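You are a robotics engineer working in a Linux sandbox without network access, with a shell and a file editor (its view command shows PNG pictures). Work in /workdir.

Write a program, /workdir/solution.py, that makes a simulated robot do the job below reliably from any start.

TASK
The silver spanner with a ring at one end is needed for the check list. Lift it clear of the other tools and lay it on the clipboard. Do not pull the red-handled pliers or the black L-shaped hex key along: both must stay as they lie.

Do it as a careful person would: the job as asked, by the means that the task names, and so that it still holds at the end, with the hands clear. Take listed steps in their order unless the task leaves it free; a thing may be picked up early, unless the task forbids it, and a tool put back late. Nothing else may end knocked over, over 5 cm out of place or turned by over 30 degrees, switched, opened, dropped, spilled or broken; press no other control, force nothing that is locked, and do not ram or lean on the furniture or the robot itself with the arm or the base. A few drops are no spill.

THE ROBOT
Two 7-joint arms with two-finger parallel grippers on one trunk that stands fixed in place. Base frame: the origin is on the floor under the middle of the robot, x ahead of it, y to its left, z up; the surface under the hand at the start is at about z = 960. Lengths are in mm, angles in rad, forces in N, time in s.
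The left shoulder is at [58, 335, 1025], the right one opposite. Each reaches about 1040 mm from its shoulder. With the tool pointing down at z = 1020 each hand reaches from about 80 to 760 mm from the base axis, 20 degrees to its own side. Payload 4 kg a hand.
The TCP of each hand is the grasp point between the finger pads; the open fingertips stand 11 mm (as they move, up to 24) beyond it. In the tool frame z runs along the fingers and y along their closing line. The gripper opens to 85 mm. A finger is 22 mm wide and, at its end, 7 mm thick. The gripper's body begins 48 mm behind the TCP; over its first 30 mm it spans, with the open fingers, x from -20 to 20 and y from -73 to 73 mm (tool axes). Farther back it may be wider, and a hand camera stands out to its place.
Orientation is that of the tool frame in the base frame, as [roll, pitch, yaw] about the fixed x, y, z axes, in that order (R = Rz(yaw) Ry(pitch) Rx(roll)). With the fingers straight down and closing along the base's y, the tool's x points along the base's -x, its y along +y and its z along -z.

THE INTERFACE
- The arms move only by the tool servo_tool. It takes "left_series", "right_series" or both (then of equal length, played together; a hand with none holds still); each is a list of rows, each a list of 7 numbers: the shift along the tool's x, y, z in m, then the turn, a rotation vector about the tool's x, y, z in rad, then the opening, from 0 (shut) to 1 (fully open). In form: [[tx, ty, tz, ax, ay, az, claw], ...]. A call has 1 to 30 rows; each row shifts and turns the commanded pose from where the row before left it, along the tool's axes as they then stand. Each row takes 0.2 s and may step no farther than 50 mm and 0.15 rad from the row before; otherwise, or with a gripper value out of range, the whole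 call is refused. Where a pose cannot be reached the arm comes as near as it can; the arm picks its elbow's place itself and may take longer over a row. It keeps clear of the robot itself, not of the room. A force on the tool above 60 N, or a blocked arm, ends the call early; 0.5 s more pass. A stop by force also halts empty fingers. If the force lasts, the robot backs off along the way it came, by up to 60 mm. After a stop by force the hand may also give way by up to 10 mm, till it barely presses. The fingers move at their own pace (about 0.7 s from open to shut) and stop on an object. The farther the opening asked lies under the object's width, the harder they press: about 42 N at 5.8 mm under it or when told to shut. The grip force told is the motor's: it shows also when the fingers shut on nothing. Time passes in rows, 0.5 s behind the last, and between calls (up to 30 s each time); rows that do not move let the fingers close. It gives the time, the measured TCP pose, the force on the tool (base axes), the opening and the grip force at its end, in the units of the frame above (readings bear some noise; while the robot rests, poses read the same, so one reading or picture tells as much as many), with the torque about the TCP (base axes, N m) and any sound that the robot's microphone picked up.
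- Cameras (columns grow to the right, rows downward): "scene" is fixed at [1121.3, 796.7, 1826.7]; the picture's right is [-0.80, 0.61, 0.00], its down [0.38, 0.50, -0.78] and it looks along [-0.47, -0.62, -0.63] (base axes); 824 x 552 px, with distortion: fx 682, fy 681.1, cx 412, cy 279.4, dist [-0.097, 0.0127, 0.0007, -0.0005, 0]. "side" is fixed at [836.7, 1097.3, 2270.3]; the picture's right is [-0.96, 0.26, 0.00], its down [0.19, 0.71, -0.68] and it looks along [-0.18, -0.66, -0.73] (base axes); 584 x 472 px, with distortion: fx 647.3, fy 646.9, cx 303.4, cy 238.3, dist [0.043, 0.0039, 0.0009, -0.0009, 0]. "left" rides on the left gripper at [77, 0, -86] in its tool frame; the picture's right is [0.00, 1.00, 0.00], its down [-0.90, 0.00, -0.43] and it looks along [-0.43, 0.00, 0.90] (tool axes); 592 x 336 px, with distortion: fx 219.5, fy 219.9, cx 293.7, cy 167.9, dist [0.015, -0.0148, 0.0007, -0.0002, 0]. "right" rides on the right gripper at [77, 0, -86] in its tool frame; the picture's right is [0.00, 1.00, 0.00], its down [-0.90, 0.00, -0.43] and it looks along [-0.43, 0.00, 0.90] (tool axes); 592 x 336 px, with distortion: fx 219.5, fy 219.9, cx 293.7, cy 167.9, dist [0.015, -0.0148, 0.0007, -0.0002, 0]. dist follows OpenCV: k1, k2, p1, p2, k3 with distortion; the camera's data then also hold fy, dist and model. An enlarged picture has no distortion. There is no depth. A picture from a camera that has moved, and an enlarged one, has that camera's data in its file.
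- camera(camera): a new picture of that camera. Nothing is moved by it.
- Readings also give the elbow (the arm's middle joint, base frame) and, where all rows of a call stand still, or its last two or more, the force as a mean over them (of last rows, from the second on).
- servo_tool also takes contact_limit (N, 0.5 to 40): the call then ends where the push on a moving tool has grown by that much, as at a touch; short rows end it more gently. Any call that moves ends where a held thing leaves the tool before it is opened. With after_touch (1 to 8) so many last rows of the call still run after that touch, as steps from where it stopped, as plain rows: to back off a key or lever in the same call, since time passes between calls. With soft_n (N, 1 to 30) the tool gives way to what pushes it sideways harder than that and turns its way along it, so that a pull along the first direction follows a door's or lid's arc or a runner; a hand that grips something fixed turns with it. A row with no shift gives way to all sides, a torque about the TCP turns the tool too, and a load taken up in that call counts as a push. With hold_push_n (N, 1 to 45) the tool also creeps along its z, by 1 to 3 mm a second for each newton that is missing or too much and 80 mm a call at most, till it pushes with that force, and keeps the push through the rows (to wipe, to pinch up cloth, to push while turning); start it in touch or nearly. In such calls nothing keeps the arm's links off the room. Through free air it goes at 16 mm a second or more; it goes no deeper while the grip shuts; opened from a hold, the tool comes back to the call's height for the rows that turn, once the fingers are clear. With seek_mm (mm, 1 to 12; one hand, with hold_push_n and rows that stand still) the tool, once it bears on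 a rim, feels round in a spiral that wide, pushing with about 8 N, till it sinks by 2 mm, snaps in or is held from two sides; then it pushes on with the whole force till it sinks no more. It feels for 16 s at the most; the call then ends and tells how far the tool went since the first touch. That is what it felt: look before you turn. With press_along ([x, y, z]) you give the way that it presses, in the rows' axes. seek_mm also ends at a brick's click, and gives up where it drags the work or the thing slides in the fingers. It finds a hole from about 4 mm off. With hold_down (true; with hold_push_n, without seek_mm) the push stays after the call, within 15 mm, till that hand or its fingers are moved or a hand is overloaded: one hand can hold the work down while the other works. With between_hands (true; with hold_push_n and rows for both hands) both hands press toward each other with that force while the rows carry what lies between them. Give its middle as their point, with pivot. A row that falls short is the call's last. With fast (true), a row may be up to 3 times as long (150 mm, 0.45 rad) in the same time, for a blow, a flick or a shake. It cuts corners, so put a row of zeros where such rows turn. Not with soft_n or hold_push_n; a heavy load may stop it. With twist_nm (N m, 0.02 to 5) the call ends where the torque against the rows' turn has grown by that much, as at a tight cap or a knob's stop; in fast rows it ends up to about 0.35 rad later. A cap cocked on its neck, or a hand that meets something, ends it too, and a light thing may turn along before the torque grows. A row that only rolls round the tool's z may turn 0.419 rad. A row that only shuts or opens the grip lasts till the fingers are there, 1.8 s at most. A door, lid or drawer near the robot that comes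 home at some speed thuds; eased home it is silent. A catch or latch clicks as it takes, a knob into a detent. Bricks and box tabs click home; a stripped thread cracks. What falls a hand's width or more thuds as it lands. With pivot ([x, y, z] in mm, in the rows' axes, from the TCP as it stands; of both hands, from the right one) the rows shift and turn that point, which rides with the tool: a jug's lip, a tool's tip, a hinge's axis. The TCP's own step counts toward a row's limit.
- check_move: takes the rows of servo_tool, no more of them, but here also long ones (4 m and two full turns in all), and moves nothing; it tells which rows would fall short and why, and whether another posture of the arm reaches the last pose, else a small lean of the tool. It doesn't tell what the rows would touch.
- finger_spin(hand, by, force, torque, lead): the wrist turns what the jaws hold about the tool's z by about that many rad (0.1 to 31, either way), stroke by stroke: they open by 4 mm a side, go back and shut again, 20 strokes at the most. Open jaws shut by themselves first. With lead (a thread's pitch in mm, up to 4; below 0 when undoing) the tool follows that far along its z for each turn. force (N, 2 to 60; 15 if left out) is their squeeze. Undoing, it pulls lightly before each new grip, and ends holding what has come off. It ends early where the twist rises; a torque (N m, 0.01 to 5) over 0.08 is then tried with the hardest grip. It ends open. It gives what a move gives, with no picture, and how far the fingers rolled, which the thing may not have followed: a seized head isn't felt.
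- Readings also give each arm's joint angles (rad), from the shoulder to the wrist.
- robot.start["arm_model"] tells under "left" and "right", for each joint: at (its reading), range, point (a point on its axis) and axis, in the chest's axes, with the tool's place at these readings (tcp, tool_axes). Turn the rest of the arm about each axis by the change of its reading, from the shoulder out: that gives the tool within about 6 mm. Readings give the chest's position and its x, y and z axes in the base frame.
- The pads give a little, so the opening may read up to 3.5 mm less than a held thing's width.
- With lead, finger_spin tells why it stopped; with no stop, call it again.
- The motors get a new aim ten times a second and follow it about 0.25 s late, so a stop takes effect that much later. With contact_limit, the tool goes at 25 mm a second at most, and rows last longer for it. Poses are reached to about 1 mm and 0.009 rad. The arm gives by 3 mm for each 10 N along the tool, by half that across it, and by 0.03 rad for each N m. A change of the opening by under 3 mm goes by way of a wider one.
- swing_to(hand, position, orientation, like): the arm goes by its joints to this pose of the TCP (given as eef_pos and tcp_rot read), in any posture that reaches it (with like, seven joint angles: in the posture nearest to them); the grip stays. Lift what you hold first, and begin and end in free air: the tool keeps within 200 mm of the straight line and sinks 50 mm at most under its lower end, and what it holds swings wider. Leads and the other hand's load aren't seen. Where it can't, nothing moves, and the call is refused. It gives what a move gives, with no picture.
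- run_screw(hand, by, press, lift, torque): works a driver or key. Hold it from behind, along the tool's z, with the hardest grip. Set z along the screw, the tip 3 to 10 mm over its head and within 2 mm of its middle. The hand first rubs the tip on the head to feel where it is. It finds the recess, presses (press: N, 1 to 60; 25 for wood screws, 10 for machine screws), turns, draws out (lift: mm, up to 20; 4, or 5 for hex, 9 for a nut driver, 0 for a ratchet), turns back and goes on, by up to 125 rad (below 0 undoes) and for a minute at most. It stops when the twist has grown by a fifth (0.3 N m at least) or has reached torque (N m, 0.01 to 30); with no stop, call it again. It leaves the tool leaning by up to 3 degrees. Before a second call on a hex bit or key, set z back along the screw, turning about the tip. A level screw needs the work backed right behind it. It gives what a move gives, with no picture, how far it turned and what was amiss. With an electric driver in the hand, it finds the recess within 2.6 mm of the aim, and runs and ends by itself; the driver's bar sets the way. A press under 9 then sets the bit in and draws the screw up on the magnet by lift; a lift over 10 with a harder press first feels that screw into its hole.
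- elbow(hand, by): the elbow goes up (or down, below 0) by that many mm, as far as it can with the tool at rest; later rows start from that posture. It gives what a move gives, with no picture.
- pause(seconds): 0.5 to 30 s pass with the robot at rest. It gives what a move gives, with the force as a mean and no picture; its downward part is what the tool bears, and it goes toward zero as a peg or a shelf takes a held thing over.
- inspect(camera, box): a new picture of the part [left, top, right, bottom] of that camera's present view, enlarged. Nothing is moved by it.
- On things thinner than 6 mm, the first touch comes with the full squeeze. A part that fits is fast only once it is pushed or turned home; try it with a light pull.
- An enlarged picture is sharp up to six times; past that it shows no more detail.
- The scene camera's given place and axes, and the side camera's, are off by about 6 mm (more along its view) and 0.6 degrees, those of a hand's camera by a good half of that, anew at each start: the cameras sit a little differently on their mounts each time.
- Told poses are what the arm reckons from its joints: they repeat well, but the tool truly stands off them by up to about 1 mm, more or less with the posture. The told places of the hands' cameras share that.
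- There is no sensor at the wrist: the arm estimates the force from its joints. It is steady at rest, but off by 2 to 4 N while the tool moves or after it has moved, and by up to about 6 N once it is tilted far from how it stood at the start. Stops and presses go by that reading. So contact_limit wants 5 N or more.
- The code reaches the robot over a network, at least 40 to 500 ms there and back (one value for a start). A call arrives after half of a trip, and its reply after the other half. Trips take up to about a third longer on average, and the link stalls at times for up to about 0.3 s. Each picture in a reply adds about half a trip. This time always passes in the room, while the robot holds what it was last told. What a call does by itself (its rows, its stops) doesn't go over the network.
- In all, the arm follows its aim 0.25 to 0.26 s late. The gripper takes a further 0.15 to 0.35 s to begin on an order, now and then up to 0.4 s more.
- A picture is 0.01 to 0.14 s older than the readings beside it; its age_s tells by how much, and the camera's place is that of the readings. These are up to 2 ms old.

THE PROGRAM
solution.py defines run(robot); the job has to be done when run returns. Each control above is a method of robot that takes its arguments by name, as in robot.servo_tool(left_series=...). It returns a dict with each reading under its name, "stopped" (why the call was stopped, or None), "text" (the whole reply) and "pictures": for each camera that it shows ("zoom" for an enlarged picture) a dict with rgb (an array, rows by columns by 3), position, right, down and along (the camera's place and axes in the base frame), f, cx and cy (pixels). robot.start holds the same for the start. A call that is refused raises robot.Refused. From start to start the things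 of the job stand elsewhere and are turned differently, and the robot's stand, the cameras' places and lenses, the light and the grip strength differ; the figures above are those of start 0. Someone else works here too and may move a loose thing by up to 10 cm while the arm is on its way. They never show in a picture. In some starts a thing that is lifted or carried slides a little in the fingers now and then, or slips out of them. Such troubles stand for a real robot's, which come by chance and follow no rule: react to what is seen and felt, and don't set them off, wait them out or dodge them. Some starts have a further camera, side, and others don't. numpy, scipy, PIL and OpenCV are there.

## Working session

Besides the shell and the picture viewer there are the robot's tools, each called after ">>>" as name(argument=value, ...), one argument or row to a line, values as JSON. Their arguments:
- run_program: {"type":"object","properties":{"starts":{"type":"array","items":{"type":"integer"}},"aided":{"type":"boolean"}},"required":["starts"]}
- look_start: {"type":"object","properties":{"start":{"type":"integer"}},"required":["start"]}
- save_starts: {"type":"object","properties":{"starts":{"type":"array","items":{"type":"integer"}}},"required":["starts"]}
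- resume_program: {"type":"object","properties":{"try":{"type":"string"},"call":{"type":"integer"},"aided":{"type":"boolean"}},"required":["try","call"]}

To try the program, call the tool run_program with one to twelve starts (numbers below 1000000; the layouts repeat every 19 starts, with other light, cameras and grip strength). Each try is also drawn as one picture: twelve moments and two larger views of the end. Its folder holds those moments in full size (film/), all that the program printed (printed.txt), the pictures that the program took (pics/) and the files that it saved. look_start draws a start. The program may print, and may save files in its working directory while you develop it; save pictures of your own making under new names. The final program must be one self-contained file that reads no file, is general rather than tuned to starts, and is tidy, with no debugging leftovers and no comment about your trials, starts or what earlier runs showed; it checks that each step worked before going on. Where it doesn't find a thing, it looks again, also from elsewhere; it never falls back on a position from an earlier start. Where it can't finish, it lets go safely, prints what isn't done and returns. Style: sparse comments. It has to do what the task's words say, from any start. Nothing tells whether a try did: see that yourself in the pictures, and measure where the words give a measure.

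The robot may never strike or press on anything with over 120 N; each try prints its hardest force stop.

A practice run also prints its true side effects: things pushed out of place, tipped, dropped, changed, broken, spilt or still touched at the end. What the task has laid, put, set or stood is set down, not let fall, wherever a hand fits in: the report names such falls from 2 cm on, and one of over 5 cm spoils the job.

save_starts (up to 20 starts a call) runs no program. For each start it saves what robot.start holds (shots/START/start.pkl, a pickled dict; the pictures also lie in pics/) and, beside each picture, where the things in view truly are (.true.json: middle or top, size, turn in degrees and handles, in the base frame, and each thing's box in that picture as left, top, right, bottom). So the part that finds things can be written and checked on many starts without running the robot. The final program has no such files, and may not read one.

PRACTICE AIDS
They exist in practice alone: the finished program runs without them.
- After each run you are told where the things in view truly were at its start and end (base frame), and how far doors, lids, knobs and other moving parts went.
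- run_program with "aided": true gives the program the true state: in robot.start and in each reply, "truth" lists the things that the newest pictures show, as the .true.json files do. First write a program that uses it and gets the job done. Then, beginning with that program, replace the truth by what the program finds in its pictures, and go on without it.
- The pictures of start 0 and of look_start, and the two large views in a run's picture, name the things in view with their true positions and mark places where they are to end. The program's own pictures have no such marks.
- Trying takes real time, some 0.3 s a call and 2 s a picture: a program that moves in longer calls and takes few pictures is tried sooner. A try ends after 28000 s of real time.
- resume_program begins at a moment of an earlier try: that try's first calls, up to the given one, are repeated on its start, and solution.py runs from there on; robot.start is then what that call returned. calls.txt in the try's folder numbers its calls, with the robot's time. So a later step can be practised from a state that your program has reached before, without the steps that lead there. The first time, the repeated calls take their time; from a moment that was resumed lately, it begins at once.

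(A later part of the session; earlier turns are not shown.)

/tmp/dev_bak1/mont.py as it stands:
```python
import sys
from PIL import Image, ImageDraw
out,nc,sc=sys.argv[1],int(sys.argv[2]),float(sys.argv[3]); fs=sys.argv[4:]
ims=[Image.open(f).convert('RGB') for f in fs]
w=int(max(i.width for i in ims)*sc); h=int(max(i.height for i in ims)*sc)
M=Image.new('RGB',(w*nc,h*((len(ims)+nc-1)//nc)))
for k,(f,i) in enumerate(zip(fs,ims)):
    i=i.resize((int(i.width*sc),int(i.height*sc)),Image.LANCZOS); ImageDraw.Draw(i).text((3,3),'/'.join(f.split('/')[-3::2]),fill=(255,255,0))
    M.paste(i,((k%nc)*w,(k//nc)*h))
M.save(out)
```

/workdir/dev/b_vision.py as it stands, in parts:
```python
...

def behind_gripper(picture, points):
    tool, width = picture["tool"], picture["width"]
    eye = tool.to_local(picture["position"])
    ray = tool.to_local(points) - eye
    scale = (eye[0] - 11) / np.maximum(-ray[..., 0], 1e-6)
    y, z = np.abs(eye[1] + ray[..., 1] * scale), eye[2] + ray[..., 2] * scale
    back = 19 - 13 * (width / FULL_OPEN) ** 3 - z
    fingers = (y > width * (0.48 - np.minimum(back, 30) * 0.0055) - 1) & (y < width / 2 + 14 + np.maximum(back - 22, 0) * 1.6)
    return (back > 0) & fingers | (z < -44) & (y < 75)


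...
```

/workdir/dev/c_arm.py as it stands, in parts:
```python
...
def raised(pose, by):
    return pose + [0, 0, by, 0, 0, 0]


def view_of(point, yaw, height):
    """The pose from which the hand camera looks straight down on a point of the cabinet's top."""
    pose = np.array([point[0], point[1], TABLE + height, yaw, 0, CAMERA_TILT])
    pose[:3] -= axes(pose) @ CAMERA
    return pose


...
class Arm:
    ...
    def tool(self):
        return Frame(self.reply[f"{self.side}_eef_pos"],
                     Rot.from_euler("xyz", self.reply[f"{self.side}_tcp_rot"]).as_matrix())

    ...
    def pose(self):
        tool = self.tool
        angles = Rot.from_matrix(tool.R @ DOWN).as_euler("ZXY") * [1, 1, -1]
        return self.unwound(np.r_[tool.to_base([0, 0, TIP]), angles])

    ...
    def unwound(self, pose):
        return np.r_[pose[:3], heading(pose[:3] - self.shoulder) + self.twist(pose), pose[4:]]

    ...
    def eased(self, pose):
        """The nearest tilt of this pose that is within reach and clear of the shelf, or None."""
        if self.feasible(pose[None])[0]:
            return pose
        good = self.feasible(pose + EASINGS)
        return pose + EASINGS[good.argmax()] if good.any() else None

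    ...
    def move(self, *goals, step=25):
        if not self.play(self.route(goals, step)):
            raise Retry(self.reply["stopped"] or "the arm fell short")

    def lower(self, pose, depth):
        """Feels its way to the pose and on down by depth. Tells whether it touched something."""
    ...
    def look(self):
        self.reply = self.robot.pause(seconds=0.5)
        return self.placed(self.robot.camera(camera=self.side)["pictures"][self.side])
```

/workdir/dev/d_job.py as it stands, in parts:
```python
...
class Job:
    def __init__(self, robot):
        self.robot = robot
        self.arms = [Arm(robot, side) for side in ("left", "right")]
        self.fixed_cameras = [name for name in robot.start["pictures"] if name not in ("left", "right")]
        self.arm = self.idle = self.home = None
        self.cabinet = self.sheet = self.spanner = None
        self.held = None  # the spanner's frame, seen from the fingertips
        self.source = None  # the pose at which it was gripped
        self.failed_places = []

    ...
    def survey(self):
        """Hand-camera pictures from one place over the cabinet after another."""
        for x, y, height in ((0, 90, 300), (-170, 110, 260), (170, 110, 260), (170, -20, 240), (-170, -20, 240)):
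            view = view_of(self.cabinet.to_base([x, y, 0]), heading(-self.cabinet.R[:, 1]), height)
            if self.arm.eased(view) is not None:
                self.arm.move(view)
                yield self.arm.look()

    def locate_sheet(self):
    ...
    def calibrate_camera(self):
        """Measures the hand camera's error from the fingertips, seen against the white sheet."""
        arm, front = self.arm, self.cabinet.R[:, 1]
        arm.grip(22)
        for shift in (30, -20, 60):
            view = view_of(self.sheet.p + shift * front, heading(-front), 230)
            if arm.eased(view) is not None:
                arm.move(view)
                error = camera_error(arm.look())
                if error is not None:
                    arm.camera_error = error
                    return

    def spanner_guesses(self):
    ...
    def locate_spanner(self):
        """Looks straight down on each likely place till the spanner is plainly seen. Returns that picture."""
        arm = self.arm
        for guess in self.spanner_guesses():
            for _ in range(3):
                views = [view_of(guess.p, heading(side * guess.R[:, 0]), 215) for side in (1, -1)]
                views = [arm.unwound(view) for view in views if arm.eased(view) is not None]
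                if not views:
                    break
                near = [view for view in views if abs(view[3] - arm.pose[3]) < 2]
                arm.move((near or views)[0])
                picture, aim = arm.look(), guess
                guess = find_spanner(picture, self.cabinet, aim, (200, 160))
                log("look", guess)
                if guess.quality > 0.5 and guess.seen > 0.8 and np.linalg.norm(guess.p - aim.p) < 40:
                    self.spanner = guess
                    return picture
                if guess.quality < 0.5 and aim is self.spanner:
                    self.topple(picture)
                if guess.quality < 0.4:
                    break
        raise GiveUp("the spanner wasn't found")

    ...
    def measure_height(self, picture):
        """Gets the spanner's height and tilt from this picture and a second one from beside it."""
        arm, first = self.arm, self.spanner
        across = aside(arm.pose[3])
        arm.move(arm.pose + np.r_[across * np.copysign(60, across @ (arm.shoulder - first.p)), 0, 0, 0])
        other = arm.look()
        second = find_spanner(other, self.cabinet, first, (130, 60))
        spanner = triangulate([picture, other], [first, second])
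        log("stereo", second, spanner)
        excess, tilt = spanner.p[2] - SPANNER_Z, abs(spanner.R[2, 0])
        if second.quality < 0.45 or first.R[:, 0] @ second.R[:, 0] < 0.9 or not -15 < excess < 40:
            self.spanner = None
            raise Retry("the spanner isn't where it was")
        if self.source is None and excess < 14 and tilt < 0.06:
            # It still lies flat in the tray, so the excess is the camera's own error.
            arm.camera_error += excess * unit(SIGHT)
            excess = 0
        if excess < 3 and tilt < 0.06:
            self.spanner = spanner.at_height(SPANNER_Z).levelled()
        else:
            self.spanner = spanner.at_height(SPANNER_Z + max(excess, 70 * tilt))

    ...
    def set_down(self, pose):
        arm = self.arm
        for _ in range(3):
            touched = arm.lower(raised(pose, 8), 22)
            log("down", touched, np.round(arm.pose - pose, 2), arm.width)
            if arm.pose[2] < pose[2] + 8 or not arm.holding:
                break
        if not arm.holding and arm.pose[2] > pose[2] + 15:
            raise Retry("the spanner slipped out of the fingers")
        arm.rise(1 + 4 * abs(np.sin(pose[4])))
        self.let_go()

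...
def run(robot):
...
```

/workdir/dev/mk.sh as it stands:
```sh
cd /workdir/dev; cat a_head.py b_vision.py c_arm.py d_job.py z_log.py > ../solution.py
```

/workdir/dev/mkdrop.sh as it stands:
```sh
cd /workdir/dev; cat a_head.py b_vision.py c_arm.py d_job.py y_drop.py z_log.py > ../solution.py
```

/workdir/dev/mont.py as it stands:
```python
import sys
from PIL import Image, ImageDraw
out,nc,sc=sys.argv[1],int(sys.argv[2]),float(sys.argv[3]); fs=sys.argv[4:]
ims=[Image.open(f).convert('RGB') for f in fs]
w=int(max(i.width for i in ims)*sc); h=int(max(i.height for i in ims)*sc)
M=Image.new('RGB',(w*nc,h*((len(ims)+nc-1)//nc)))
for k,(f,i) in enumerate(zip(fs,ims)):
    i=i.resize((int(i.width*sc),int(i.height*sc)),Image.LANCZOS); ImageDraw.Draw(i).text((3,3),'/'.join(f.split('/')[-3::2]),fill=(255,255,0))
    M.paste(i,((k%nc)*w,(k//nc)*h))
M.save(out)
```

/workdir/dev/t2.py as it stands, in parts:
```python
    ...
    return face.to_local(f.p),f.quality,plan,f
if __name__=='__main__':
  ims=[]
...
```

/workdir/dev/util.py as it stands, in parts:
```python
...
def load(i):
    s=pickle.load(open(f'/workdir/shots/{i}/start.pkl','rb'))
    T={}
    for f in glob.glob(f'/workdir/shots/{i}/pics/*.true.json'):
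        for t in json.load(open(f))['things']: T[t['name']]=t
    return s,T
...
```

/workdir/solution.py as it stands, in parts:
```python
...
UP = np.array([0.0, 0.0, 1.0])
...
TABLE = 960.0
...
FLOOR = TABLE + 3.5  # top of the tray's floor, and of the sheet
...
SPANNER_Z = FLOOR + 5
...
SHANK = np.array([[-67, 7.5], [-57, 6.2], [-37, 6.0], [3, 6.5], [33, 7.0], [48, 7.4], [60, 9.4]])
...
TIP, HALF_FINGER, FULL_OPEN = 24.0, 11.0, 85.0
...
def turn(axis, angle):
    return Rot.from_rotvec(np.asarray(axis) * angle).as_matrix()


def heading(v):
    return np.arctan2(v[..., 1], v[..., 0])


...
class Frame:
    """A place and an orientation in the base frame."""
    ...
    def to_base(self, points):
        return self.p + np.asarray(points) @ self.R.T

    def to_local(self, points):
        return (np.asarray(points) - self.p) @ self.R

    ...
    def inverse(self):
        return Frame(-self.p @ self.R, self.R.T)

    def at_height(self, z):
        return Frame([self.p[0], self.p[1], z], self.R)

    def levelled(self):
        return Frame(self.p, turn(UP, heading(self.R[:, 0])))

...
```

```bash
cd /workdir && python3 - <<'E'
p='dev/c_arm.py'
s=open(p).read()
s=s.rstrip('\n')+'''

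    def look_from(self, view):
        """A picture from that pose, or None if the arm can't get there."""
        try:
            self.move(view)
        except Retry:
            return None
        return self.look()
'''
open(p,'w').write(s)

p='dev/d_job.py'
s=open(p).read()
def rep(old,new):
    global s
    assert s.count(old)==1,old
    s=s.replace(old,new)
rep('''            view = view_of(self.cabinet.to_base([x, y, 0]), heading(-self.cabinet.R[:, 1]), height)
            if self.arm.eased(view) is not None:
                self.arm.move(view)
                yield self.arm.look()
''','''            picture = self.arm.look_from(view_of(self.cabinet.to_base([x, y, 0]), heading(-self.cabinet.R[:, 1]), height))
            if picture:
                yield picture
''')
rep('''            view = view_of(self.sheet.p + shift * front, heading(-front), 230)
            if arm.eased(view) is not None:
                arm.move(view)
                error = camera_error(arm.look())
                if error is not None:
                    arm.camera_error = error
                    return
''','''            picture = arm.look_from(view_of(self.sheet.p + shift * front, heading(-front), 230))
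            error = camera_error(picture) if picture else None
            if error is not None:
                arm.camera_error = error
                return
''')
rep('''                views = [view_of(guess.p, heading(side * guess.R[:, 0]), 215) for side in (1, -1)]
                views = [arm.unwound(view) for view in views if arm.eased(view) is not None]
                if not views:
                    break
                near = [view for view in views if abs(view[3] - arm.pose[3]) < 2]
                arm.move((near or views)[0])
                picture, aim = arm.look(), guess
                guess = find_spanner(picture, self.cabinet, aim, (200, 160))
''','''                views = [arm.unwound(view_of(guess.p, heading(side * guess.R[:, 0]), 215)) for side in (1, -1)]
                views.sort(key=lambda view: abs(view[3] - arm.pose[3]) > 2)
                picture = arm.look_from(views[0]) or arm.look_from(views[1])
                if picture is None:
                    break
                aim, guess = guess, find_spanner(picture, self.cabinet, guess, (200, 160))
''')
rep('''            touched = arm.lower(raised(pose, 8), 22)
            log("down", touched, np.round(arm.pose - pose, 2), arm.width)
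''','''            arm.lower(raised(pose, 8), 22)
            log("down", np.round(arm.pose - pose, 2), arm.width)
''')
rep("not -15 < excess < 40","not -18 < excess < 40")
rep("excess < 14 and tilt","excess < 17 and tilt")
open(p,'w').write(s)
E
sh dev/mk.sh
cat > dev/t16.py <<'E'
import sys,time,io,contextlib
from util import load
exec(open('../solution.py').read())
log=lambda *a:None
class Refused(Exception): pass
class Mock:
    Refused=Refused
    def __init__(s,start,sp):
        s.start=start; s.st=dict(start); s.sp=sp; s.held=None; s.calls=0; s.trace=[]
    def tool(s,side): return Frame(s.st[side+'_eef_pos'],Rot.from_euler('xyz',s.st[side+'_tcp_rot']).as_matrix())
    def put(s,side,f): s.st[side+'_eef_pos']=f.p; s.st[side+'_tcp_rot']=Rot.from_matrix(f.R).as_euler('xyz')
    def rep(s,stop=None): s.calls+=1; s.st['stopped']=stop; return dict(s.st)
    def servo_tool(s,contact_limit=None,**k):
        (name,rows),=k.items(); side=name.split('_')[0]
        assert 1<=len(rows)<=30
        for r in rows:
            assert np.linalg.norm(r[:3])<=0.05 and np.linalg.norm(r[3:6])<=0.15 and 0<=r[6]<=1,r
            f=s.tool(side)@Frame(np.array(r[:3])*1000,Rot.from_rotvec(r[3:6]).as_matrix())
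            low=min(f.to_base([x,0,TIP])[2] for x in (-11,11))
            if low<FLOOR-0.5:
                assert contact_limit,('hit',low)
                return s.rep('touch')
            s.put(side,f)
            if s.held is not None: s.sp=f@s.held
            if r[6]==0 and s.held is None:
                l=s.sp.to_local(f.to_base([0,0,TIP])); s.st[side+'_width']=2*np.interp(l[0],*SHANK.T); s.held=f.inverse()@s.sp
            elif r[6]>0:
                s.st[side+'_width']=85*r[6]
                if s.held is not None: s.held=None; s.sp=s.sp.levelled().at_height(SPANNER_Z)
        return s.rep()
    def swing_to(s,hand,position,orientation,like): s.st[hand+'_eef_pos']=np.array(position); s.st[hand+'_tcp_rot']=np.array(orientation); return s.rep()
    def pause(s,seconds): return s.rep()
    def camera(s,camera): return {'pictures':{camera:{'x':1}}}
def good(f):
    f=Frame(f.p,f.R); f.quality=0.8; f.evidence=0.5; f.seen=1; return f
def one(seed):
    global find_cabinet,find_sheet,find_spanner,fit_spanner,camera_error,grip_places,free_side
    g=np.random.default_rng(seed)
    if g.random()<0.75:
        i=int(g.choice([0,1,2,3,5,6,7,8,9,10,11,12,13,14,15,16,17,18])); a=45
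        c=np.array([607,106.5])+g.uniform(-10,100)*np.array([.707,.707])+g.uniform(-10,60)*np.array([-.707,.707])
    else:
        i=4; a=135; c=np.array([751,-114])+g.uniform(-60,10)*np.array([.707,-.707])*-1+g.uniform(-10,100)*np.array([-.707,-.707])
    s,T=load(i)
    cab=Frame([*c,TABLE],turn(UP,np.radians(a)))
    if a==45:
        spx,spy=(-155,g.uniform(0,145)) if g.random()<0.6 else (g.uniform(-235,-155),95); cx=g.uniform(70,185); yaw=180
    else:
        m=g.choice([-1,1]); spx,spy=(m*155,g.uniform(0,145)) if g.random()<0.6 else (m*g.uniform(140,235),g.uniform(95,115)); cx=-m*g.uniform(70,185); yaw=180
    sp=cab@Frame([spx,spy,SPANNER_Z-TABLE],turn(UP,np.radians(yaw)))
    sh=cab@Frame([cx,g.uniform(-35,75),FLOOR-TABLE],turn(UP,g.uniform(0,np.pi)))
    r=Mock(s,sp)
    find_cabinet=lambda p:cab
    find_sheet=lambda p,c:good(sh)
    find_spanner=lambda *a:good(r.sp)
    fit_spanner=lambda *a:good(r.sp)
    camera_error=lambda p:np.zeros(3)
    grip_places=lambda p,s:[30.,20.,0.]
    free_side=lambda p,s:s.R[:,1]*-1
    out=io.StringIO()
    with contextlib.redirect_stdout(out): run(r)
    txt=out.getvalue().strip().split('\n')
    if len(txt)>1 or 'lies on' not in txt[0] or txt[0].startswith('Not'):
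        print(seed,a,np.round(c),'sp',np.round(sp.p[:2]),np.round([spx,spy]),'sh',np.round(sh.p[:2]),np.round(cab.to_local(sh.p)[:2]),len(txt),txt[0][:70],'|',txt[-1][-70:],flush=True)
        return 0
    return 1
if __name__=='__main__':
    a,b=map(int,sys.argv[1:3]); print(sum(one(k) for k in range(a,b)),'of',b-a)
E
cd dev && nproc && time python3 t16.py 0 10
```

```text
2
10 of 10
real	0m6.725s
user	0m6.234s
sys	0m0.501s
```

```bash
cd /workdir/dev && (timeout 500 python3 t16.py 10 160 > /tmp/a.txt 2>&1 & timeout 500 python3 t16.py 160 310 > /tmp/b.txt 2>&1; wait); cat /tmp/a.txt /tmp/b.txt | cut -c1-260
```

```text
150 of 150
150 of 150
```

```bash
cd /workdir && cat > dev/mkfinal.sh <<'E'
cd /workdir/dev
python3 - <<'P'
import re
parts=[open(f).read().strip('\n') for f in ('a_head.py','b_vision.py','c_arm.py','d_job.py')]
s='\n\n\n'.join(parts)+'\n'
s=re.sub(r'(?m)^ +log\(.*\n','',s)
open('../solution.py','w').write(s)
P
E
sh dev/mkfinal.sh; grep -n "log(" solution.py | grep -v np.log; awk 'length>120{print FILENAME": "FNR": "length}' solution.py; python3 -m pyflakes solution.py 2>&1 | head; python3 -m py_compile solution.py; wc -l solution.py; awk 'length>120{print FNR": "$0}' solution.py
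```

```text
solution.py: 176: 126
solution.py: 624: 122
python3.13: No module named pyflakes
904 solution.py
176:     fingers = (y > width * (0.48 - np.minimum(back, 30) * 0.0055) - 1) & (y < width / 2 + 14 + np.maximum(back - 22, 0) * 1.6)
624:             picture = self.arm.look_from(view_of(self.cabinet.to_base([x, y, 0]), heading(-self.cabinet.R[:, 1]), height))
```

```bash
cd /workdir && python3 - <<'E'
def edit(p,pairs):
    s=open(p).read()
    for old,new in pairs:
        assert s.count(old)==1,old
        s=s.replace(old,new)
    open(p,'w').write(s)
edit('dev/b_vision.py',[('''    fingers = (y > width * (0.48 - np.minimum(back, 30) * 0.0055) - 1) & (y < width / 2 + 14 + np.maximum(back - 22, 0) * 1.6)
    return (back > 0) & fingers | (z < -44) & (y < 75)
''','''    inner = width * (0.48 - np.minimum(back, 30) * 0.0055) - 1
    outer = width / 2 + 14 + np.maximum(back - 22, 0) * 1.6
    return (back > 0) & (y > inner) & (y < outer) | (z < -44) & (y < 75)
'''),('''def behind_gripper(picture, points):
''','''def behind_gripper(picture, points):
    """Which points the fingers or the gripper's body hide from the hand camera."""
''')])
edit('dev/d_job.py',[('''        for x, y, height in ((0, 90, 300), (-170, 110, 260), (170, 110, 260), (170, -20, 240), (-170, -20, 240)):
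            picture = self.arm.look_from(view_of(self.cabinet.to_base([x, y, 0]), heading(-self.cabinet.R[:, 1]), height))
''','''        yaw = heading(-self.cabinet.R[:, 1])
        for x, y, height in ((0, 90, 300), (-170, 110, 260), (170, 110, 260), (170, -20, 240), (-170, -20, 240)):
            picture = self.arm.look_from(view_of(self.cabinet.to_base([x, y, 0]), yaw, height))
''')])
E
sh dev/mkfinal.sh; awk 'length>120{print FNR": "$0}' solution.py; python3 - <<'E'
import ast,re
src=open('/workdir/solution.py').read()
t=ast.parse(src)
names=set()
for n in ast.walk(t):
    if isinstance(n,(ast.FunctionDef,ast.ClassDef)): names.add(n.name)
    if isinstance(n,ast.Name) and isinstance(n.ctx,ast.Store): names.add(n.id)
for n in sorted(names):
    if len(re.findall(r'\b'+n+r'\b',src))<2: print('once:',n)
for f in ast.walk(t):
    if isinstance(f,ast.FunctionDef):
        st={n.id for n in ast.walk(f) if isinstance(n,ast.Name) and isinstance(n.ctx,ast.Store)}|{a.arg for a in f.args.args}
        ld={n.id for n in ast.walk(f) if isinstance(n,ast.Name) and isinstance(n.ctx,ast.Load)}
        if st-ld-{'_','self'}: print(f.name,st-ld-{'_','self'})
E
cp solution.py dev/final_v1.py
```

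```text
once: __matmul__
once: run
```

>>> run_program(
  starts=[100,101,102,103,104,105,106,107,108,109],
)

```text
start 100: the program ran to its end; ended at 106 s after 54 calls; force stops 0; side effects: none; picture: runs/018_start100/film.png
truly, at the start (base frame, mm): spanner middle [457.0, 160.0, 968.0], turned -135.0 degrees; clipboard middle [733.0, 316.0, 969.0], turned 6.0 degrees; pliers middle [482.0, 133.0, 972.0], turned -135.0 degrees; hex key middle [425.0, 192.0, 966.0], turned -135.0 degrees; blue carry tray middle [457.0, 160.0, 972.0], turned -135.0 degrees; top tool cabinet drawer middle [602.0, 317.0, 872.0], slid to 0.0 (shut 0.0, open 375.0)
truly, at the end (base frame, mm): spanner middle [717.0, 323.0, 968.0], turned -136.0 degrees; clipboard middle [733.0, 316.0, 969.0], turned 6.0 degrees; pliers middle [482.0, 133.0, 972.0], turned -135.0 degrees; hex key middle [425.0, 192.0, 966.0], turned -135.0 degrees; blue carry tray middle [457.0, 160.0, 972.0], turned -135.0 degrees; top tool cabinet drawer middle [602.0, 317.0, 872.0], slid to 0.0 (shut 0.0, open 375.0)
truly, parts that move: top tool cabinet drawer slides from 0 (shut) to 375 (open) mm: 0 at the start, 0 to 0 on the way, 0 at the end; second tool cabinet drawer slides from 0 (shut) to 375 (open) mm: 0 at the start, 0 to 0 on the way, 0 at the end; third tool cabinet drawer slides from 0 (shut) to 375 (open) mm: 0 at the start, 0 to 0 on the way, 0 at the end; fourth tool cabinet drawer slides from 0 (shut) to 375 (open) mm: 0 at the start, 0 to 0 on the way, 0 at the end
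The spanner lies on the clipboard.

start 101: the program ran to its end; ended at 89 s after 53 calls; force stops 0; side effects: none; picture: runs/018_start101/film.png
truly, at the start (base frame, mm): spanner middle [376.0, 8.0, 968.0], turned -135.0 degrees; clipboard middle [653.0, 182.0, 969.0], turned -35.0 degrees; pliers middle [402.0, -18.0, 972.0], turned -135.0 degrees; hex key middle [344.0, 40.0, 966.0], turned -135.0 degrees; blue carry tray middle [376.0, 8.0, 972.0], turned -135.0 degrees; top tool cabinet drawer middle [531.0, 176.0, 872.0], slid to 0.0 (shut 0.0, open 375.0); blue barrel cap middle [696.0, 63.0, 1369.0], turned 135.0 degrees; green parts bin middle [575.0, -94.0, 1413.0], turned -135.0 degrees
truly, at the end (base frame, mm): spanner middle [640.0, 185.0, 968.0], turned -151.0 degrees; clipboard middle [653.0, 182.0, 969.0], turned -35.0 degrees; pliers middle [402.0, -18.0, 972.0], turned -135.0 degrees; hex key middle [344.0, 40.0, 966.0], turned -135.0 degrees; blue carry tray middle [376.0, 8.0, 972.0], turned -135.0 degrees; top tool cabinet drawer middle [531.0, 176.0, 872.0], slid to 0.0 (shut 0.0, open 375.0)
truly, parts that move: top tool cabinet drawer slides from 0 (shut) to 375 (open) mm: 0 at the start, 0 to 0 on the way, 0 at the end; second tool cabinet drawer slides from 0 (shut) to 375 (open) mm: 0 at the start, 0 to 0 on the way, 0 at the end; third tool cabinet drawer slides from 0 (shut) to 375 (open) mm: 0 at the start, 0 to 0 on the way, 0 at the end; fourth tool cabinet drawer slides from 0 (shut) to 375 (open) mm: 0 at the start, 0 to 0 on the way, 0 at the end
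The spanner lies on the clipboard.

start 102: the program ran to its end; ended at 147 s after 82 calls; force stops 0; side effects: none; picture: runs/018_start102/film.png
truly, at the start (base frame, mm): spanner middle [428.0, 61.0, 968.0], turned -135.0 degrees; clipboard middle [671.0, 272.0, 969.0], turned 140.0 degrees; pliers middle [454.0, 34.0, 972.0], turned -135.0 degrees; hex key middle [397.0, 93.0, 966.0], turned -135.0 degrees; blue carry tray middle [429.0, 61.0, 972.0], turned -135.0 degrees; push-in hose coupling middle [573.0, -62.0, 1368.0], turned 130.0 degrees; green parts bin middle [610.0, -59.0, 1413.0], turned -135.0 degrees; top tool cabinet drawer middle [567.0, 211.0, 872.0], slid to 0.0 (shut 0.0, open 375.0); blue barrel cap middle [731.0, 99.0, 1369.0], turned 135.0 degrees; blue barrel cap middle [770.0, 61.0, 1369.0], turned 135.0 degrees
truly, at the end (base frame, mm): spanner middle [678.0, 277.0, 968.0], turned -135.0 degrees; clipboard middle [671.0, 272.0, 969.0], turned 140.0 degrees; pliers middle [454.0, 34.0, 972.0], turned -135.0 degrees; hex key middle [397.0, 93.0, 966.0], turned -135.0 degrees; blue carry tray middle [429.0, 61.0, 972.0], turned -135.0 degrees; top tool cabinet drawer middle [567.0, 211.0, 872.0], slid to 0.0 (shut 0.0, open 375.0); push-in hose coupling middle [573.0, -62.0, 1368.0], turned 130.0 degrees
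truly, parts that move: top tool cabinet drawer slides from 0 (shut) to 375 (open) mm: 0 at the start, 0 to 0 on the way, 0 at the end; second tool cabinet drawer slides from 0 (shut) to 375 (open) mm: 0 at the start, 0 to 0 on the way, 0 at the end; third tool cabinet drawer slides from 0 (shut) to 375 (open) mm: 0 at the start, 0 to 0 on the way, 0 at the end; fourth tool cabinet drawer slides from 0 (shut) to 375 (open) mm: 0 at the start, 0 to 0 on the way, 0 at the end
Trying again: stopped in row 9 (left hand): the held thing left the tool; the commanded pose is now the measured one.
The spanner lies on the clipboard.

start 103: the program ran to its end; ended at 166 s after 115 calls; force stops 0; side effects: none; picture: runs/018_start103/film.png
truly, at the start (base frame, mm): spanner middle [403.0, 92.0, 968.0], turned -135.0 degrees; clipboard middle [658.0, 226.0, 969.0], turned -128.0 degrees; pliers middle [428.0, 65.0, 972.0], turned -135.0 degrees; hex key middle [371.0, 124.0, 966.0], turned -135.0 degrees; blue carry tray middle [403.0, 92.0, 972.0], turned -135.0 degrees; green parts bin middle [575.0, -94.0, 1413.0], turned -135.0 degrees; top tool cabinet drawer middle [531.0, 176.0, 872.0], slid to 0.0 (shut 0.0, open 375.0); second tool cabinet drawer middle [531.0, 176.0, 779.0], slid to 0.0 (shut 0.0, open 375.0); black parts bin middle [730.0, 62.0, 1413.0], turned -135.0 degrees
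truly, at the end (base frame, mm): spanner middle [665.0, 238.0, 968.0], turned -135.0 degrees; clipboard middle [658.0, 226.0, 969.0], turned -128.0 degrees; pliers middle [431.0, 63.0, 972.0], turned -135.0 degrees; hex key middle [374.0, 121.0, 966.0], turned -135.0 degrees; blue carry tray middle [406.0, 89.0, 972.0], turned -135.0 degrees; top tool cabinet drawer middle [531.0, 176.0, 872.0], slid to 0.0 (shut 0.0, open 375.0)
truly, parts that move: top tool cabinet drawer slides from 0 (shut) to 375 (open) mm: 0 at the start, 0 to 0 on the way, 0 at the end; second tool cabinet drawer slides from 0 (shut) to 375 (open) mm: 0 at the start, 0 to 0 on the way, 0 at the end; third tool cabinet drawer slides from 0 (shut) to 375 (open) mm: 0 at the start, 0 to 0 on the way, 0 at the end; fourth tool cabinet drawer slides from 0 (shut) to 375 (open) mm: 0 at the start, 0 to 0 on the way, 0 at the end
Trying again: the spanner slipped out of the fingers.
Trying again: stopped in row 10 (left hand): the held thing left the tool; the commanded pose is now the measured one.
The spanner lies on the clipboard.

start 104: the program ran to its end; ended at 91 s after 54 calls; force stops 0; side effects: none; picture: runs/018_start104/film.png
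truly, at the start (base frame, mm): spanner middle [397.0, 98.0, 968.0], turned -135.0 degrees; clipboard middle [670.0, 193.0, 969.0], turned 33.0 degrees; pliers middle [422.0, 71.0, 972.0], turned -135.0 degrees; hex key middle [365.0, 130.0, 966.0], turned -135.0 degrees; blue carry tray middle [397.0, 98.0, 972.0], turned -135.0 degrees; top tool cabinet drawer middle [531.0, 176.0, 872.0], slid to 0.0 (shut 0.0, open 375.0); green parts bin middle [575.0, -94.0, 1413.0], turned -135.0 degrees; second tool cabinet drawer middle [531.0, 176.0, 779.0], slid to 0.0 (shut 0.0, open 375.0)
truly, at the end (base frame, mm): spanner middle [670.0, 204.0, 968.0], turned -151.0 degrees; clipboard middle [670.0, 193.0, 969.0], turned 33.0 degrees; pliers middle [422.0, 71.0, 972.0], turned -135.0 degrees; hex key middle [365.0, 130.0, 966.0], turned -135.0 degrees; blue carry tray middle [397.0, 98.0, 972.0], turned -135.0 degrees; top tool cabinet drawer middle [531.0, 176.0, 872.0], slid to 0.0 (shut 0.0, open 375.0); second tool cabinet drawer middle [531.0, 176.0, 779.0], slid to 0.0 (shut 0.0, open 375.0); green parts bin middle [575.0, -94.0, 1413.0], turned -135.0 degrees
truly, parts that move: top tool cabinet drawer slides from 0 (shut) to 375 (open) mm: 0 at the start, 0 to 0 on the way, 0 at the end; second tool cabinet drawer slides from 0 (shut) to 375 (open) mm: 0 at the start, 0 to 0 on the way, 0 at the end; third tool cabinet drawer slides from 0 (shut) to 375 (open) mm: 0 at the start, 0 to 0 on the way, 0 at the end; fourth tool cabinet drawer slides from 0 (shut) to 375 (open) mm: 0 at the start, 0 to 0 on the way, 0 at the end
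The spanner lies on the clipboard.

start 105: the program ran to its end; ended at 99 s after 54 calls; force stops 0; side effects: none; picture: runs/018_start105/film.png
truly, at the start (base frame, mm): spanner middle [494.0, 1.0, 968.0], turned -135.0 degrees; clipboard middle [695.0, 209.0, 969.0], turned -164.0 degrees; pliers middle [520.0, -26.0, 972.0], turned -135.0 degrees; hex key middle [462.0, 33.0, 966.0], turned -135.0 degrees; blue carry tray middle [495.0, 1.0, 972.0], turned -135.0 degrees; green parts bin middle [575.0, -94.0, 1413.0], turned -135.0 degrees; top tool cabinet drawer middle [531.0, 176.0, 872.0], slid to 0.0 (shut 0.0, open 375.0); black parts bin middle [730.0, 62.0, 1413.0], turned -135.0 degrees
truly, at the end (base frame, mm): spanner middle [699.0, 219.0, 968.0], turned -105.0 degrees; clipboard middle [695.0, 209.0, 969.0], turned -164.0 degrees; pliers middle [520.0, -26.0, 972.0], turned -135.0 degrees; hex key middle [462.0, 33.0, 966.0], turned -135.0 degrees; blue carry tray middle [495.0, 1.0, 972.0], turned -135.0 degrees; top tool cabinet drawer middle [531.0, 176.0, 872.0], slid to 0.0 (shut 0.0, open 375.0); green parts bin middle [575.0, -94.0, 1413.0], turned -135.0 degrees
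truly, parts that move: top tool cabinet drawer slides from 0 (shut) to 375 (open) mm: 0 at the start, 0 to 0 on the way, 0 at the end; second tool cabinet drawer slides from 0 (shut) to 375 (open) mm: 0 at the start, 0 to 0 on the way, 0 at the end; third tool cabinet drawer slides from 0 (shut) to 375 (open) mm: 0 at the start, 0 to 0 on the way, 0 at the end; fourth tool cabinet drawer slides from 0 (shut) to 375 (open) mm: 0 at the start, 0 to 0 on the way, 0 at the end
The spanner lies on the clipboard.

start 106: the program ran to its end; ended at 246 s after 140 calls; force stops 0; side effects: none; picture: runs/018_start106/film.png
truly, at the start (base frame, mm): spanner middle [491.0, 4.0, 968.0], turned -135.0 degrees; clipboard middle [750.0, 206.0, 969.0], turned -122.0 degrees; pliers middle [516.0, -23.0, 972.0], turned -135.0 degrees; hex key middle [459.0, 36.0, 966.0], turned -135.0 degrees; blue carry tray middle [491.0, 4.0, 972.0], turned -135.0 degrees; green parts bin middle [575.0, -94.0, 1413.0], turned -135.0 degrees; top tool cabinet drawer middle [531.0, 176.0, 872.0], slid to 0.0 (shut 0.0, open 375.0); blue barrel cap middle [696.0, 63.0, 1369.0], turned 135.0 degrees; blue barrel cap middle [734.0, 25.0, 1369.0], turned 135.0 degrees
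truly, at the end (base frame, mm): spanner middle [744.0, 202.0, 968.0], turned -74.0 degrees; clipboard middle [750.0, 206.0, 969.0], turned -122.0 degrees; pliers middle [516.0, -23.0, 972.0], turned -135.0 degrees; hex key middle [459.0, 36.0, 966.0], turned -135.0 degrees; blue carry tray middle [491.0, 4.0, 972.0], turned -135.0 degrees; top tool cabinet drawer middle [531.0, 176.0, 872.0], slid to 0.0 (shut 0.0, open 375.0); green parts bin middle [575.0, -94.0, 1413.0], turned -135.0 degrees
truly, parts that move: top tool cabinet drawer slides from 0 (shut) to 375 (open) mm: 0 at the start, 0 to 0 on the way, 0 at the end; second tool cabinet drawer slides from 0 (shut) to 375 (open) mm: 0 at the start, 0 to 0 on the way, 0 at the end; third tool cabinet drawer slides from 0 (shut) to 375 (open) mm: 0 at the start, 0 to 0 on the way, 0 at the end; fourth tool cabinet drawer slides from 0 (shut) to 375 (open) mm: 0 at the start, 0 to 0 on the way, 0 at the end
Trying again: stopped in row 6 (left hand): the held thing left the tool; the commanded pose is now the measured one.
Trying again: the spanner slipped out of the fingers.
Trying again: the spanner slipped out of the fingers.
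The spanner lies on the clipboard.

start 107: the program ran to its end; ended at 100 s after 54 calls; force stops 0; side effects: none; picture: runs/018_start107/film.png
truly, at the start (base frame, mm): spanner middle [399.0, 166.0, 968.0], turned -135.0 degrees; clipboard middle [673.0, 347.0, 969.0], turned 135.0 degrees; pliers middle [425.0, 139.0, 972.0], turned -135.0 degrees; hex key middle [368.0, 198.0, 966.0], turned -135.0 degrees; blue carry tray middle [400.0, 166.0, 972.0], turned -135.0 degrees; green parts bin middle [575.0, -23.0, 1413.0], turned -135.0 degrees; top tool cabinet drawer middle [531.0, 247.0, 872.0], slid to 0.0 (shut 0.0, open 375.0); blue barrel cap middle [696.0, 134.0, 1369.0], turned 135.0 degrees; blue barrel cap middle [734.0, 96.0, 1369.0], turned 135.0 degrees
truly, at the end (base frame, mm): spanner middle [675.0, 347.0, 968.0], turned -135.0 degrees; clipboard middle [673.0, 347.0, 969.0], turned 135.0 degrees; pliers middle [425.0, 139.0, 972.0], turned -135.0 degrees; hex key middle [368.0, 198.0, 966.0], turned -135.0 degrees; blue carry tray middle [400.0, 166.0, 972.0], turned -135.0 degrees; top tool cabinet drawer middle [531.0, 247.0, 872.0], slid to 0.0 (shut 0.0, open 375.0)
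truly, parts that move: top tool cabinet drawer slides from 0 (shut) to 375 (open) mm: 0 at the start, 0 to 0 on the way, 0 at the end; second tool cabinet drawer slides from 0 (shut) to 375 (open) mm: 0 at the start, 0 to 0 on the way, 0 at the end; third tool cabinet drawer slides from 0 (shut) to 375 (open) mm: 0 at the start, 0 to 0 on the way, 0 at the end; fourth tool cabinet drawer slides from 0 (shut) to 375 (open) mm: 0 at the start, 0 to 0 on the way, 0 at the end
The spanner lies on the clipboard.

start 108: the program ran to its end; ended at 87 s after 54 calls; force stops 0; side effects: none; picture: runs/018_start108/film.png
truly, at the start (base frame, mm): spanner middle [486.0, 8.0, 968.0], turned -135.0 degrees; clipboard middle [654.0, 207.0, 969.0], turned 40.0 degrees; pliers middle [512.0, -18.0, 972.0], turned -135.0 degrees; hex key middle [455.0, 40.0, 966.0], turned -135.0 degrees; blue carry tray middle [487.0, 8.0, 972.0], turned -135.0 degrees; green parts bin middle [575.0, -94.0, 1413.0], turned -135.0 degrees; top tool cabinet drawer middle [531.0, 176.0, 872.0], slid to 0.0 (shut 0.0, open 375.0); second tool cabinet drawer middle [531.0, 176.0, 779.0], slid to 0.0 (shut 0.0, open 375.0)
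truly, at the end (base frame, mm): spanner middle [660.0, 205.0, 968.0], turned -120.0 degrees; clipboard middle [654.0, 207.0, 969.0], turned 40.0 degrees; pliers middle [512.0, -18.0, 972.0], turned -135.0 degrees; hex key middle [455.0, 40.0, 966.0], turned -135.0 degrees; blue carry tray middle [487.0, 8.0, 972.0], turned -135.0 degrees; top tool cabinet drawer middle [531.0, 176.0, 872.0], slid to 0.0 (shut 0.0, open 375.0); second tool cabinet drawer middle [531.0, 176.0, 779.0], slid to 0.0 (shut 0.0, open 375.0); green parts bin middle [575.0, -94.0, 1413.0], turned -135.0 degrees
truly, parts that move: top tool cabinet drawer slides from 0 (shut) to 375 (open) mm: 0 at the start, 0 to 0 on the way, 0 at the end; second tool cabinet drawer slides from 0 (shut) to 375 (open) mm: 0 at the start, 0 to 0 on the way, 0 at the end
The spanner lies on the clipboard.

start 109: the program ran to its end; ended at 93 s after 54 calls; force stops 0; side effects: none; picture: runs/018_start109/film.png
truly, at the start (base frame, mm): spanner middle [416.0, 49.0, 968.0], turned -135.0 degrees; clipboard middle [705.0, 183.0, 969.0], turned -116.0 degrees; pliers middle [442.0, 22.0, 972.0], turned -135.0 degrees; hex key middle [385.0, 81.0, 966.0], turned -135.0 degrees; blue carry tray middle [417.0, 49.0, 972.0], turned -135.0 degrees; green parts bin middle [610.0, -59.0, 1413.0], turned -135.0 degrees; top tool cabinet drawer middle [567.0, 211.0, 872.0], slid to 0.0 (shut 0.0, open 375.0); second tool cabinet drawer middle [567.0, 211.0, 779.0], slid to 0.0 (shut 0.0, open 375.0)
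truly, at the end (base frame, mm): spanner middle [684.0, 195.0, 968.0], turned -90.0 degrees; clipboard middle [705.0, 183.0, 969.0], turned -116.0 degrees; pliers middle [442.0, 22.0, 972.0], turned -135.0 degrees; hex key middle [385.0, 81.0, 966.0], turned -135.0 degrees; blue carry tray middle [417.0, 49.0, 972.0], turned -135.0 degrees; top tool cabinet drawer middle [567.0, 211.0, 872.0], slid to 0.0 (shut 0.0, open 375.0); second tool cabinet drawer middle [567.0, 211.0, 779.0], slid to 0.0 (shut 0.0, open 375.0); green parts bin middle [610.0, -59.0, 1413.0], turned -135.0 degrees
truly, parts that move: top tool cabinet drawer slides from 0 (shut) to 375 (open) mm: 0 at the start, 0 to 0 on the way, 0 at the end; second tool cabinet drawer slides from 0 (shut) to 375 (open) mm: 0 at the start, 0 to 0 on the way, 0 at the end; third tool cabinet drawer slides from 0 (shut) to 375 (open) mm: 0 at the start, 0 to 0 on the way, 0 at the end; fourth tool cabinet drawer slides from 0 (shut) to 375 (open) mm: 0 at the start, 0 to 0 on the way, 0 at the end
The spanner lies on the clipboard.
```

View /workdir/runs/018_start103/film.png

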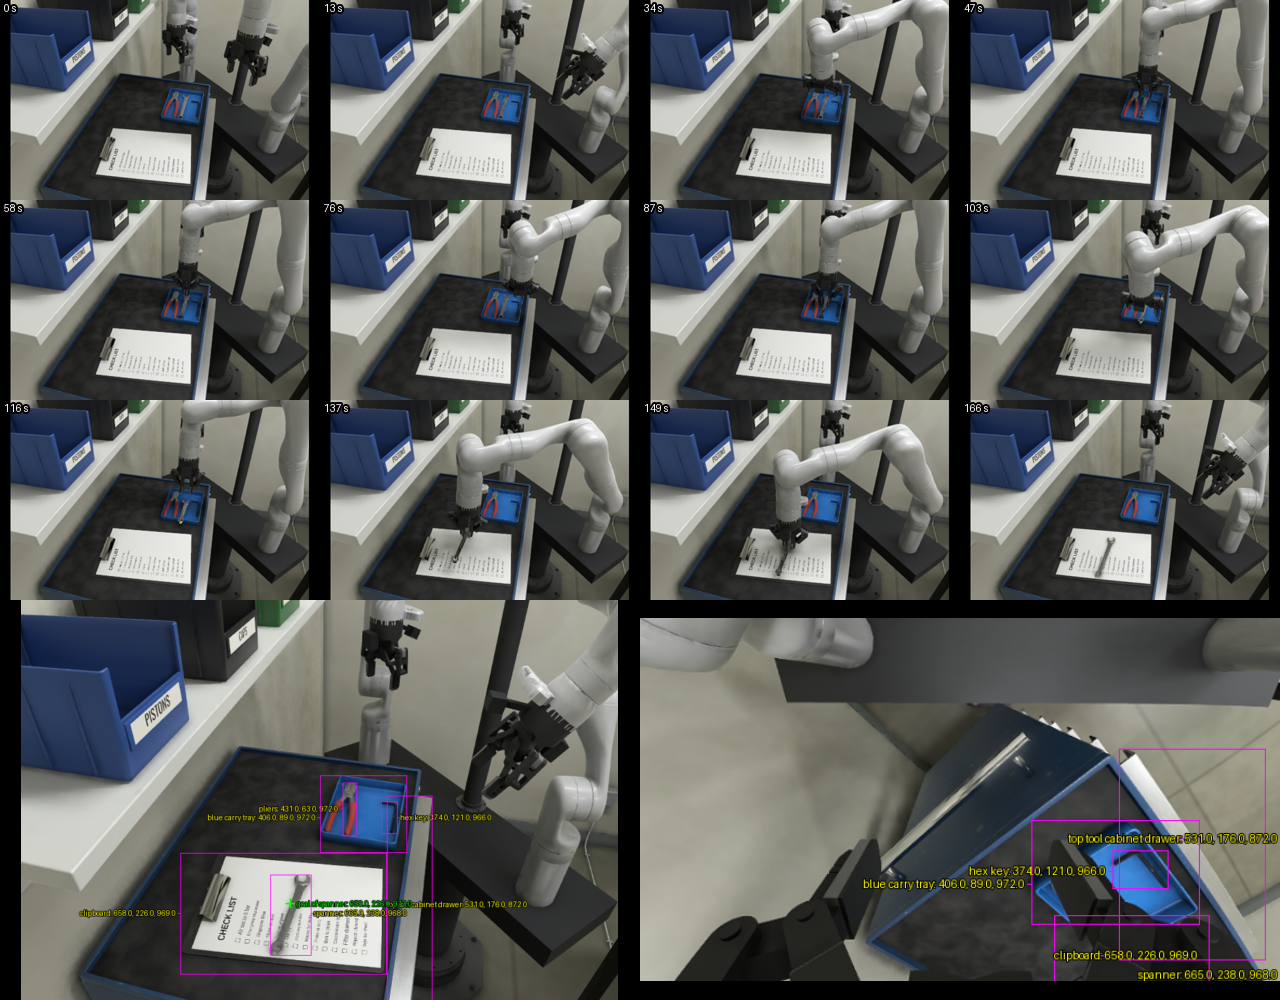

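```bash
cd /workdir && ls runs/018_start103/pics/*_left.png | xargs -n1 basename | tr '\n' ' '; python3 dev/mont.py /tmp/m.png 4 0.6 $(ls runs/018_start103/pics/*_left.png | sed -n 5,24p)
```

```text
000_left.png 004_left.png 009_left.png 014_left.png 020_left.png 024_left.png 027_left.png 032_left.png 036_left.png 043_left.png 047_left.png 054_left.png 058_left.png 061_left.png 066_left.png 070_left.png 077_left.png 081_left.png 090_left.png 093_left.png 097_left.png 102_left.png 105_left.png 111_left.png 114_left.png 118_left.png 123_left.png 136_left.png 
```

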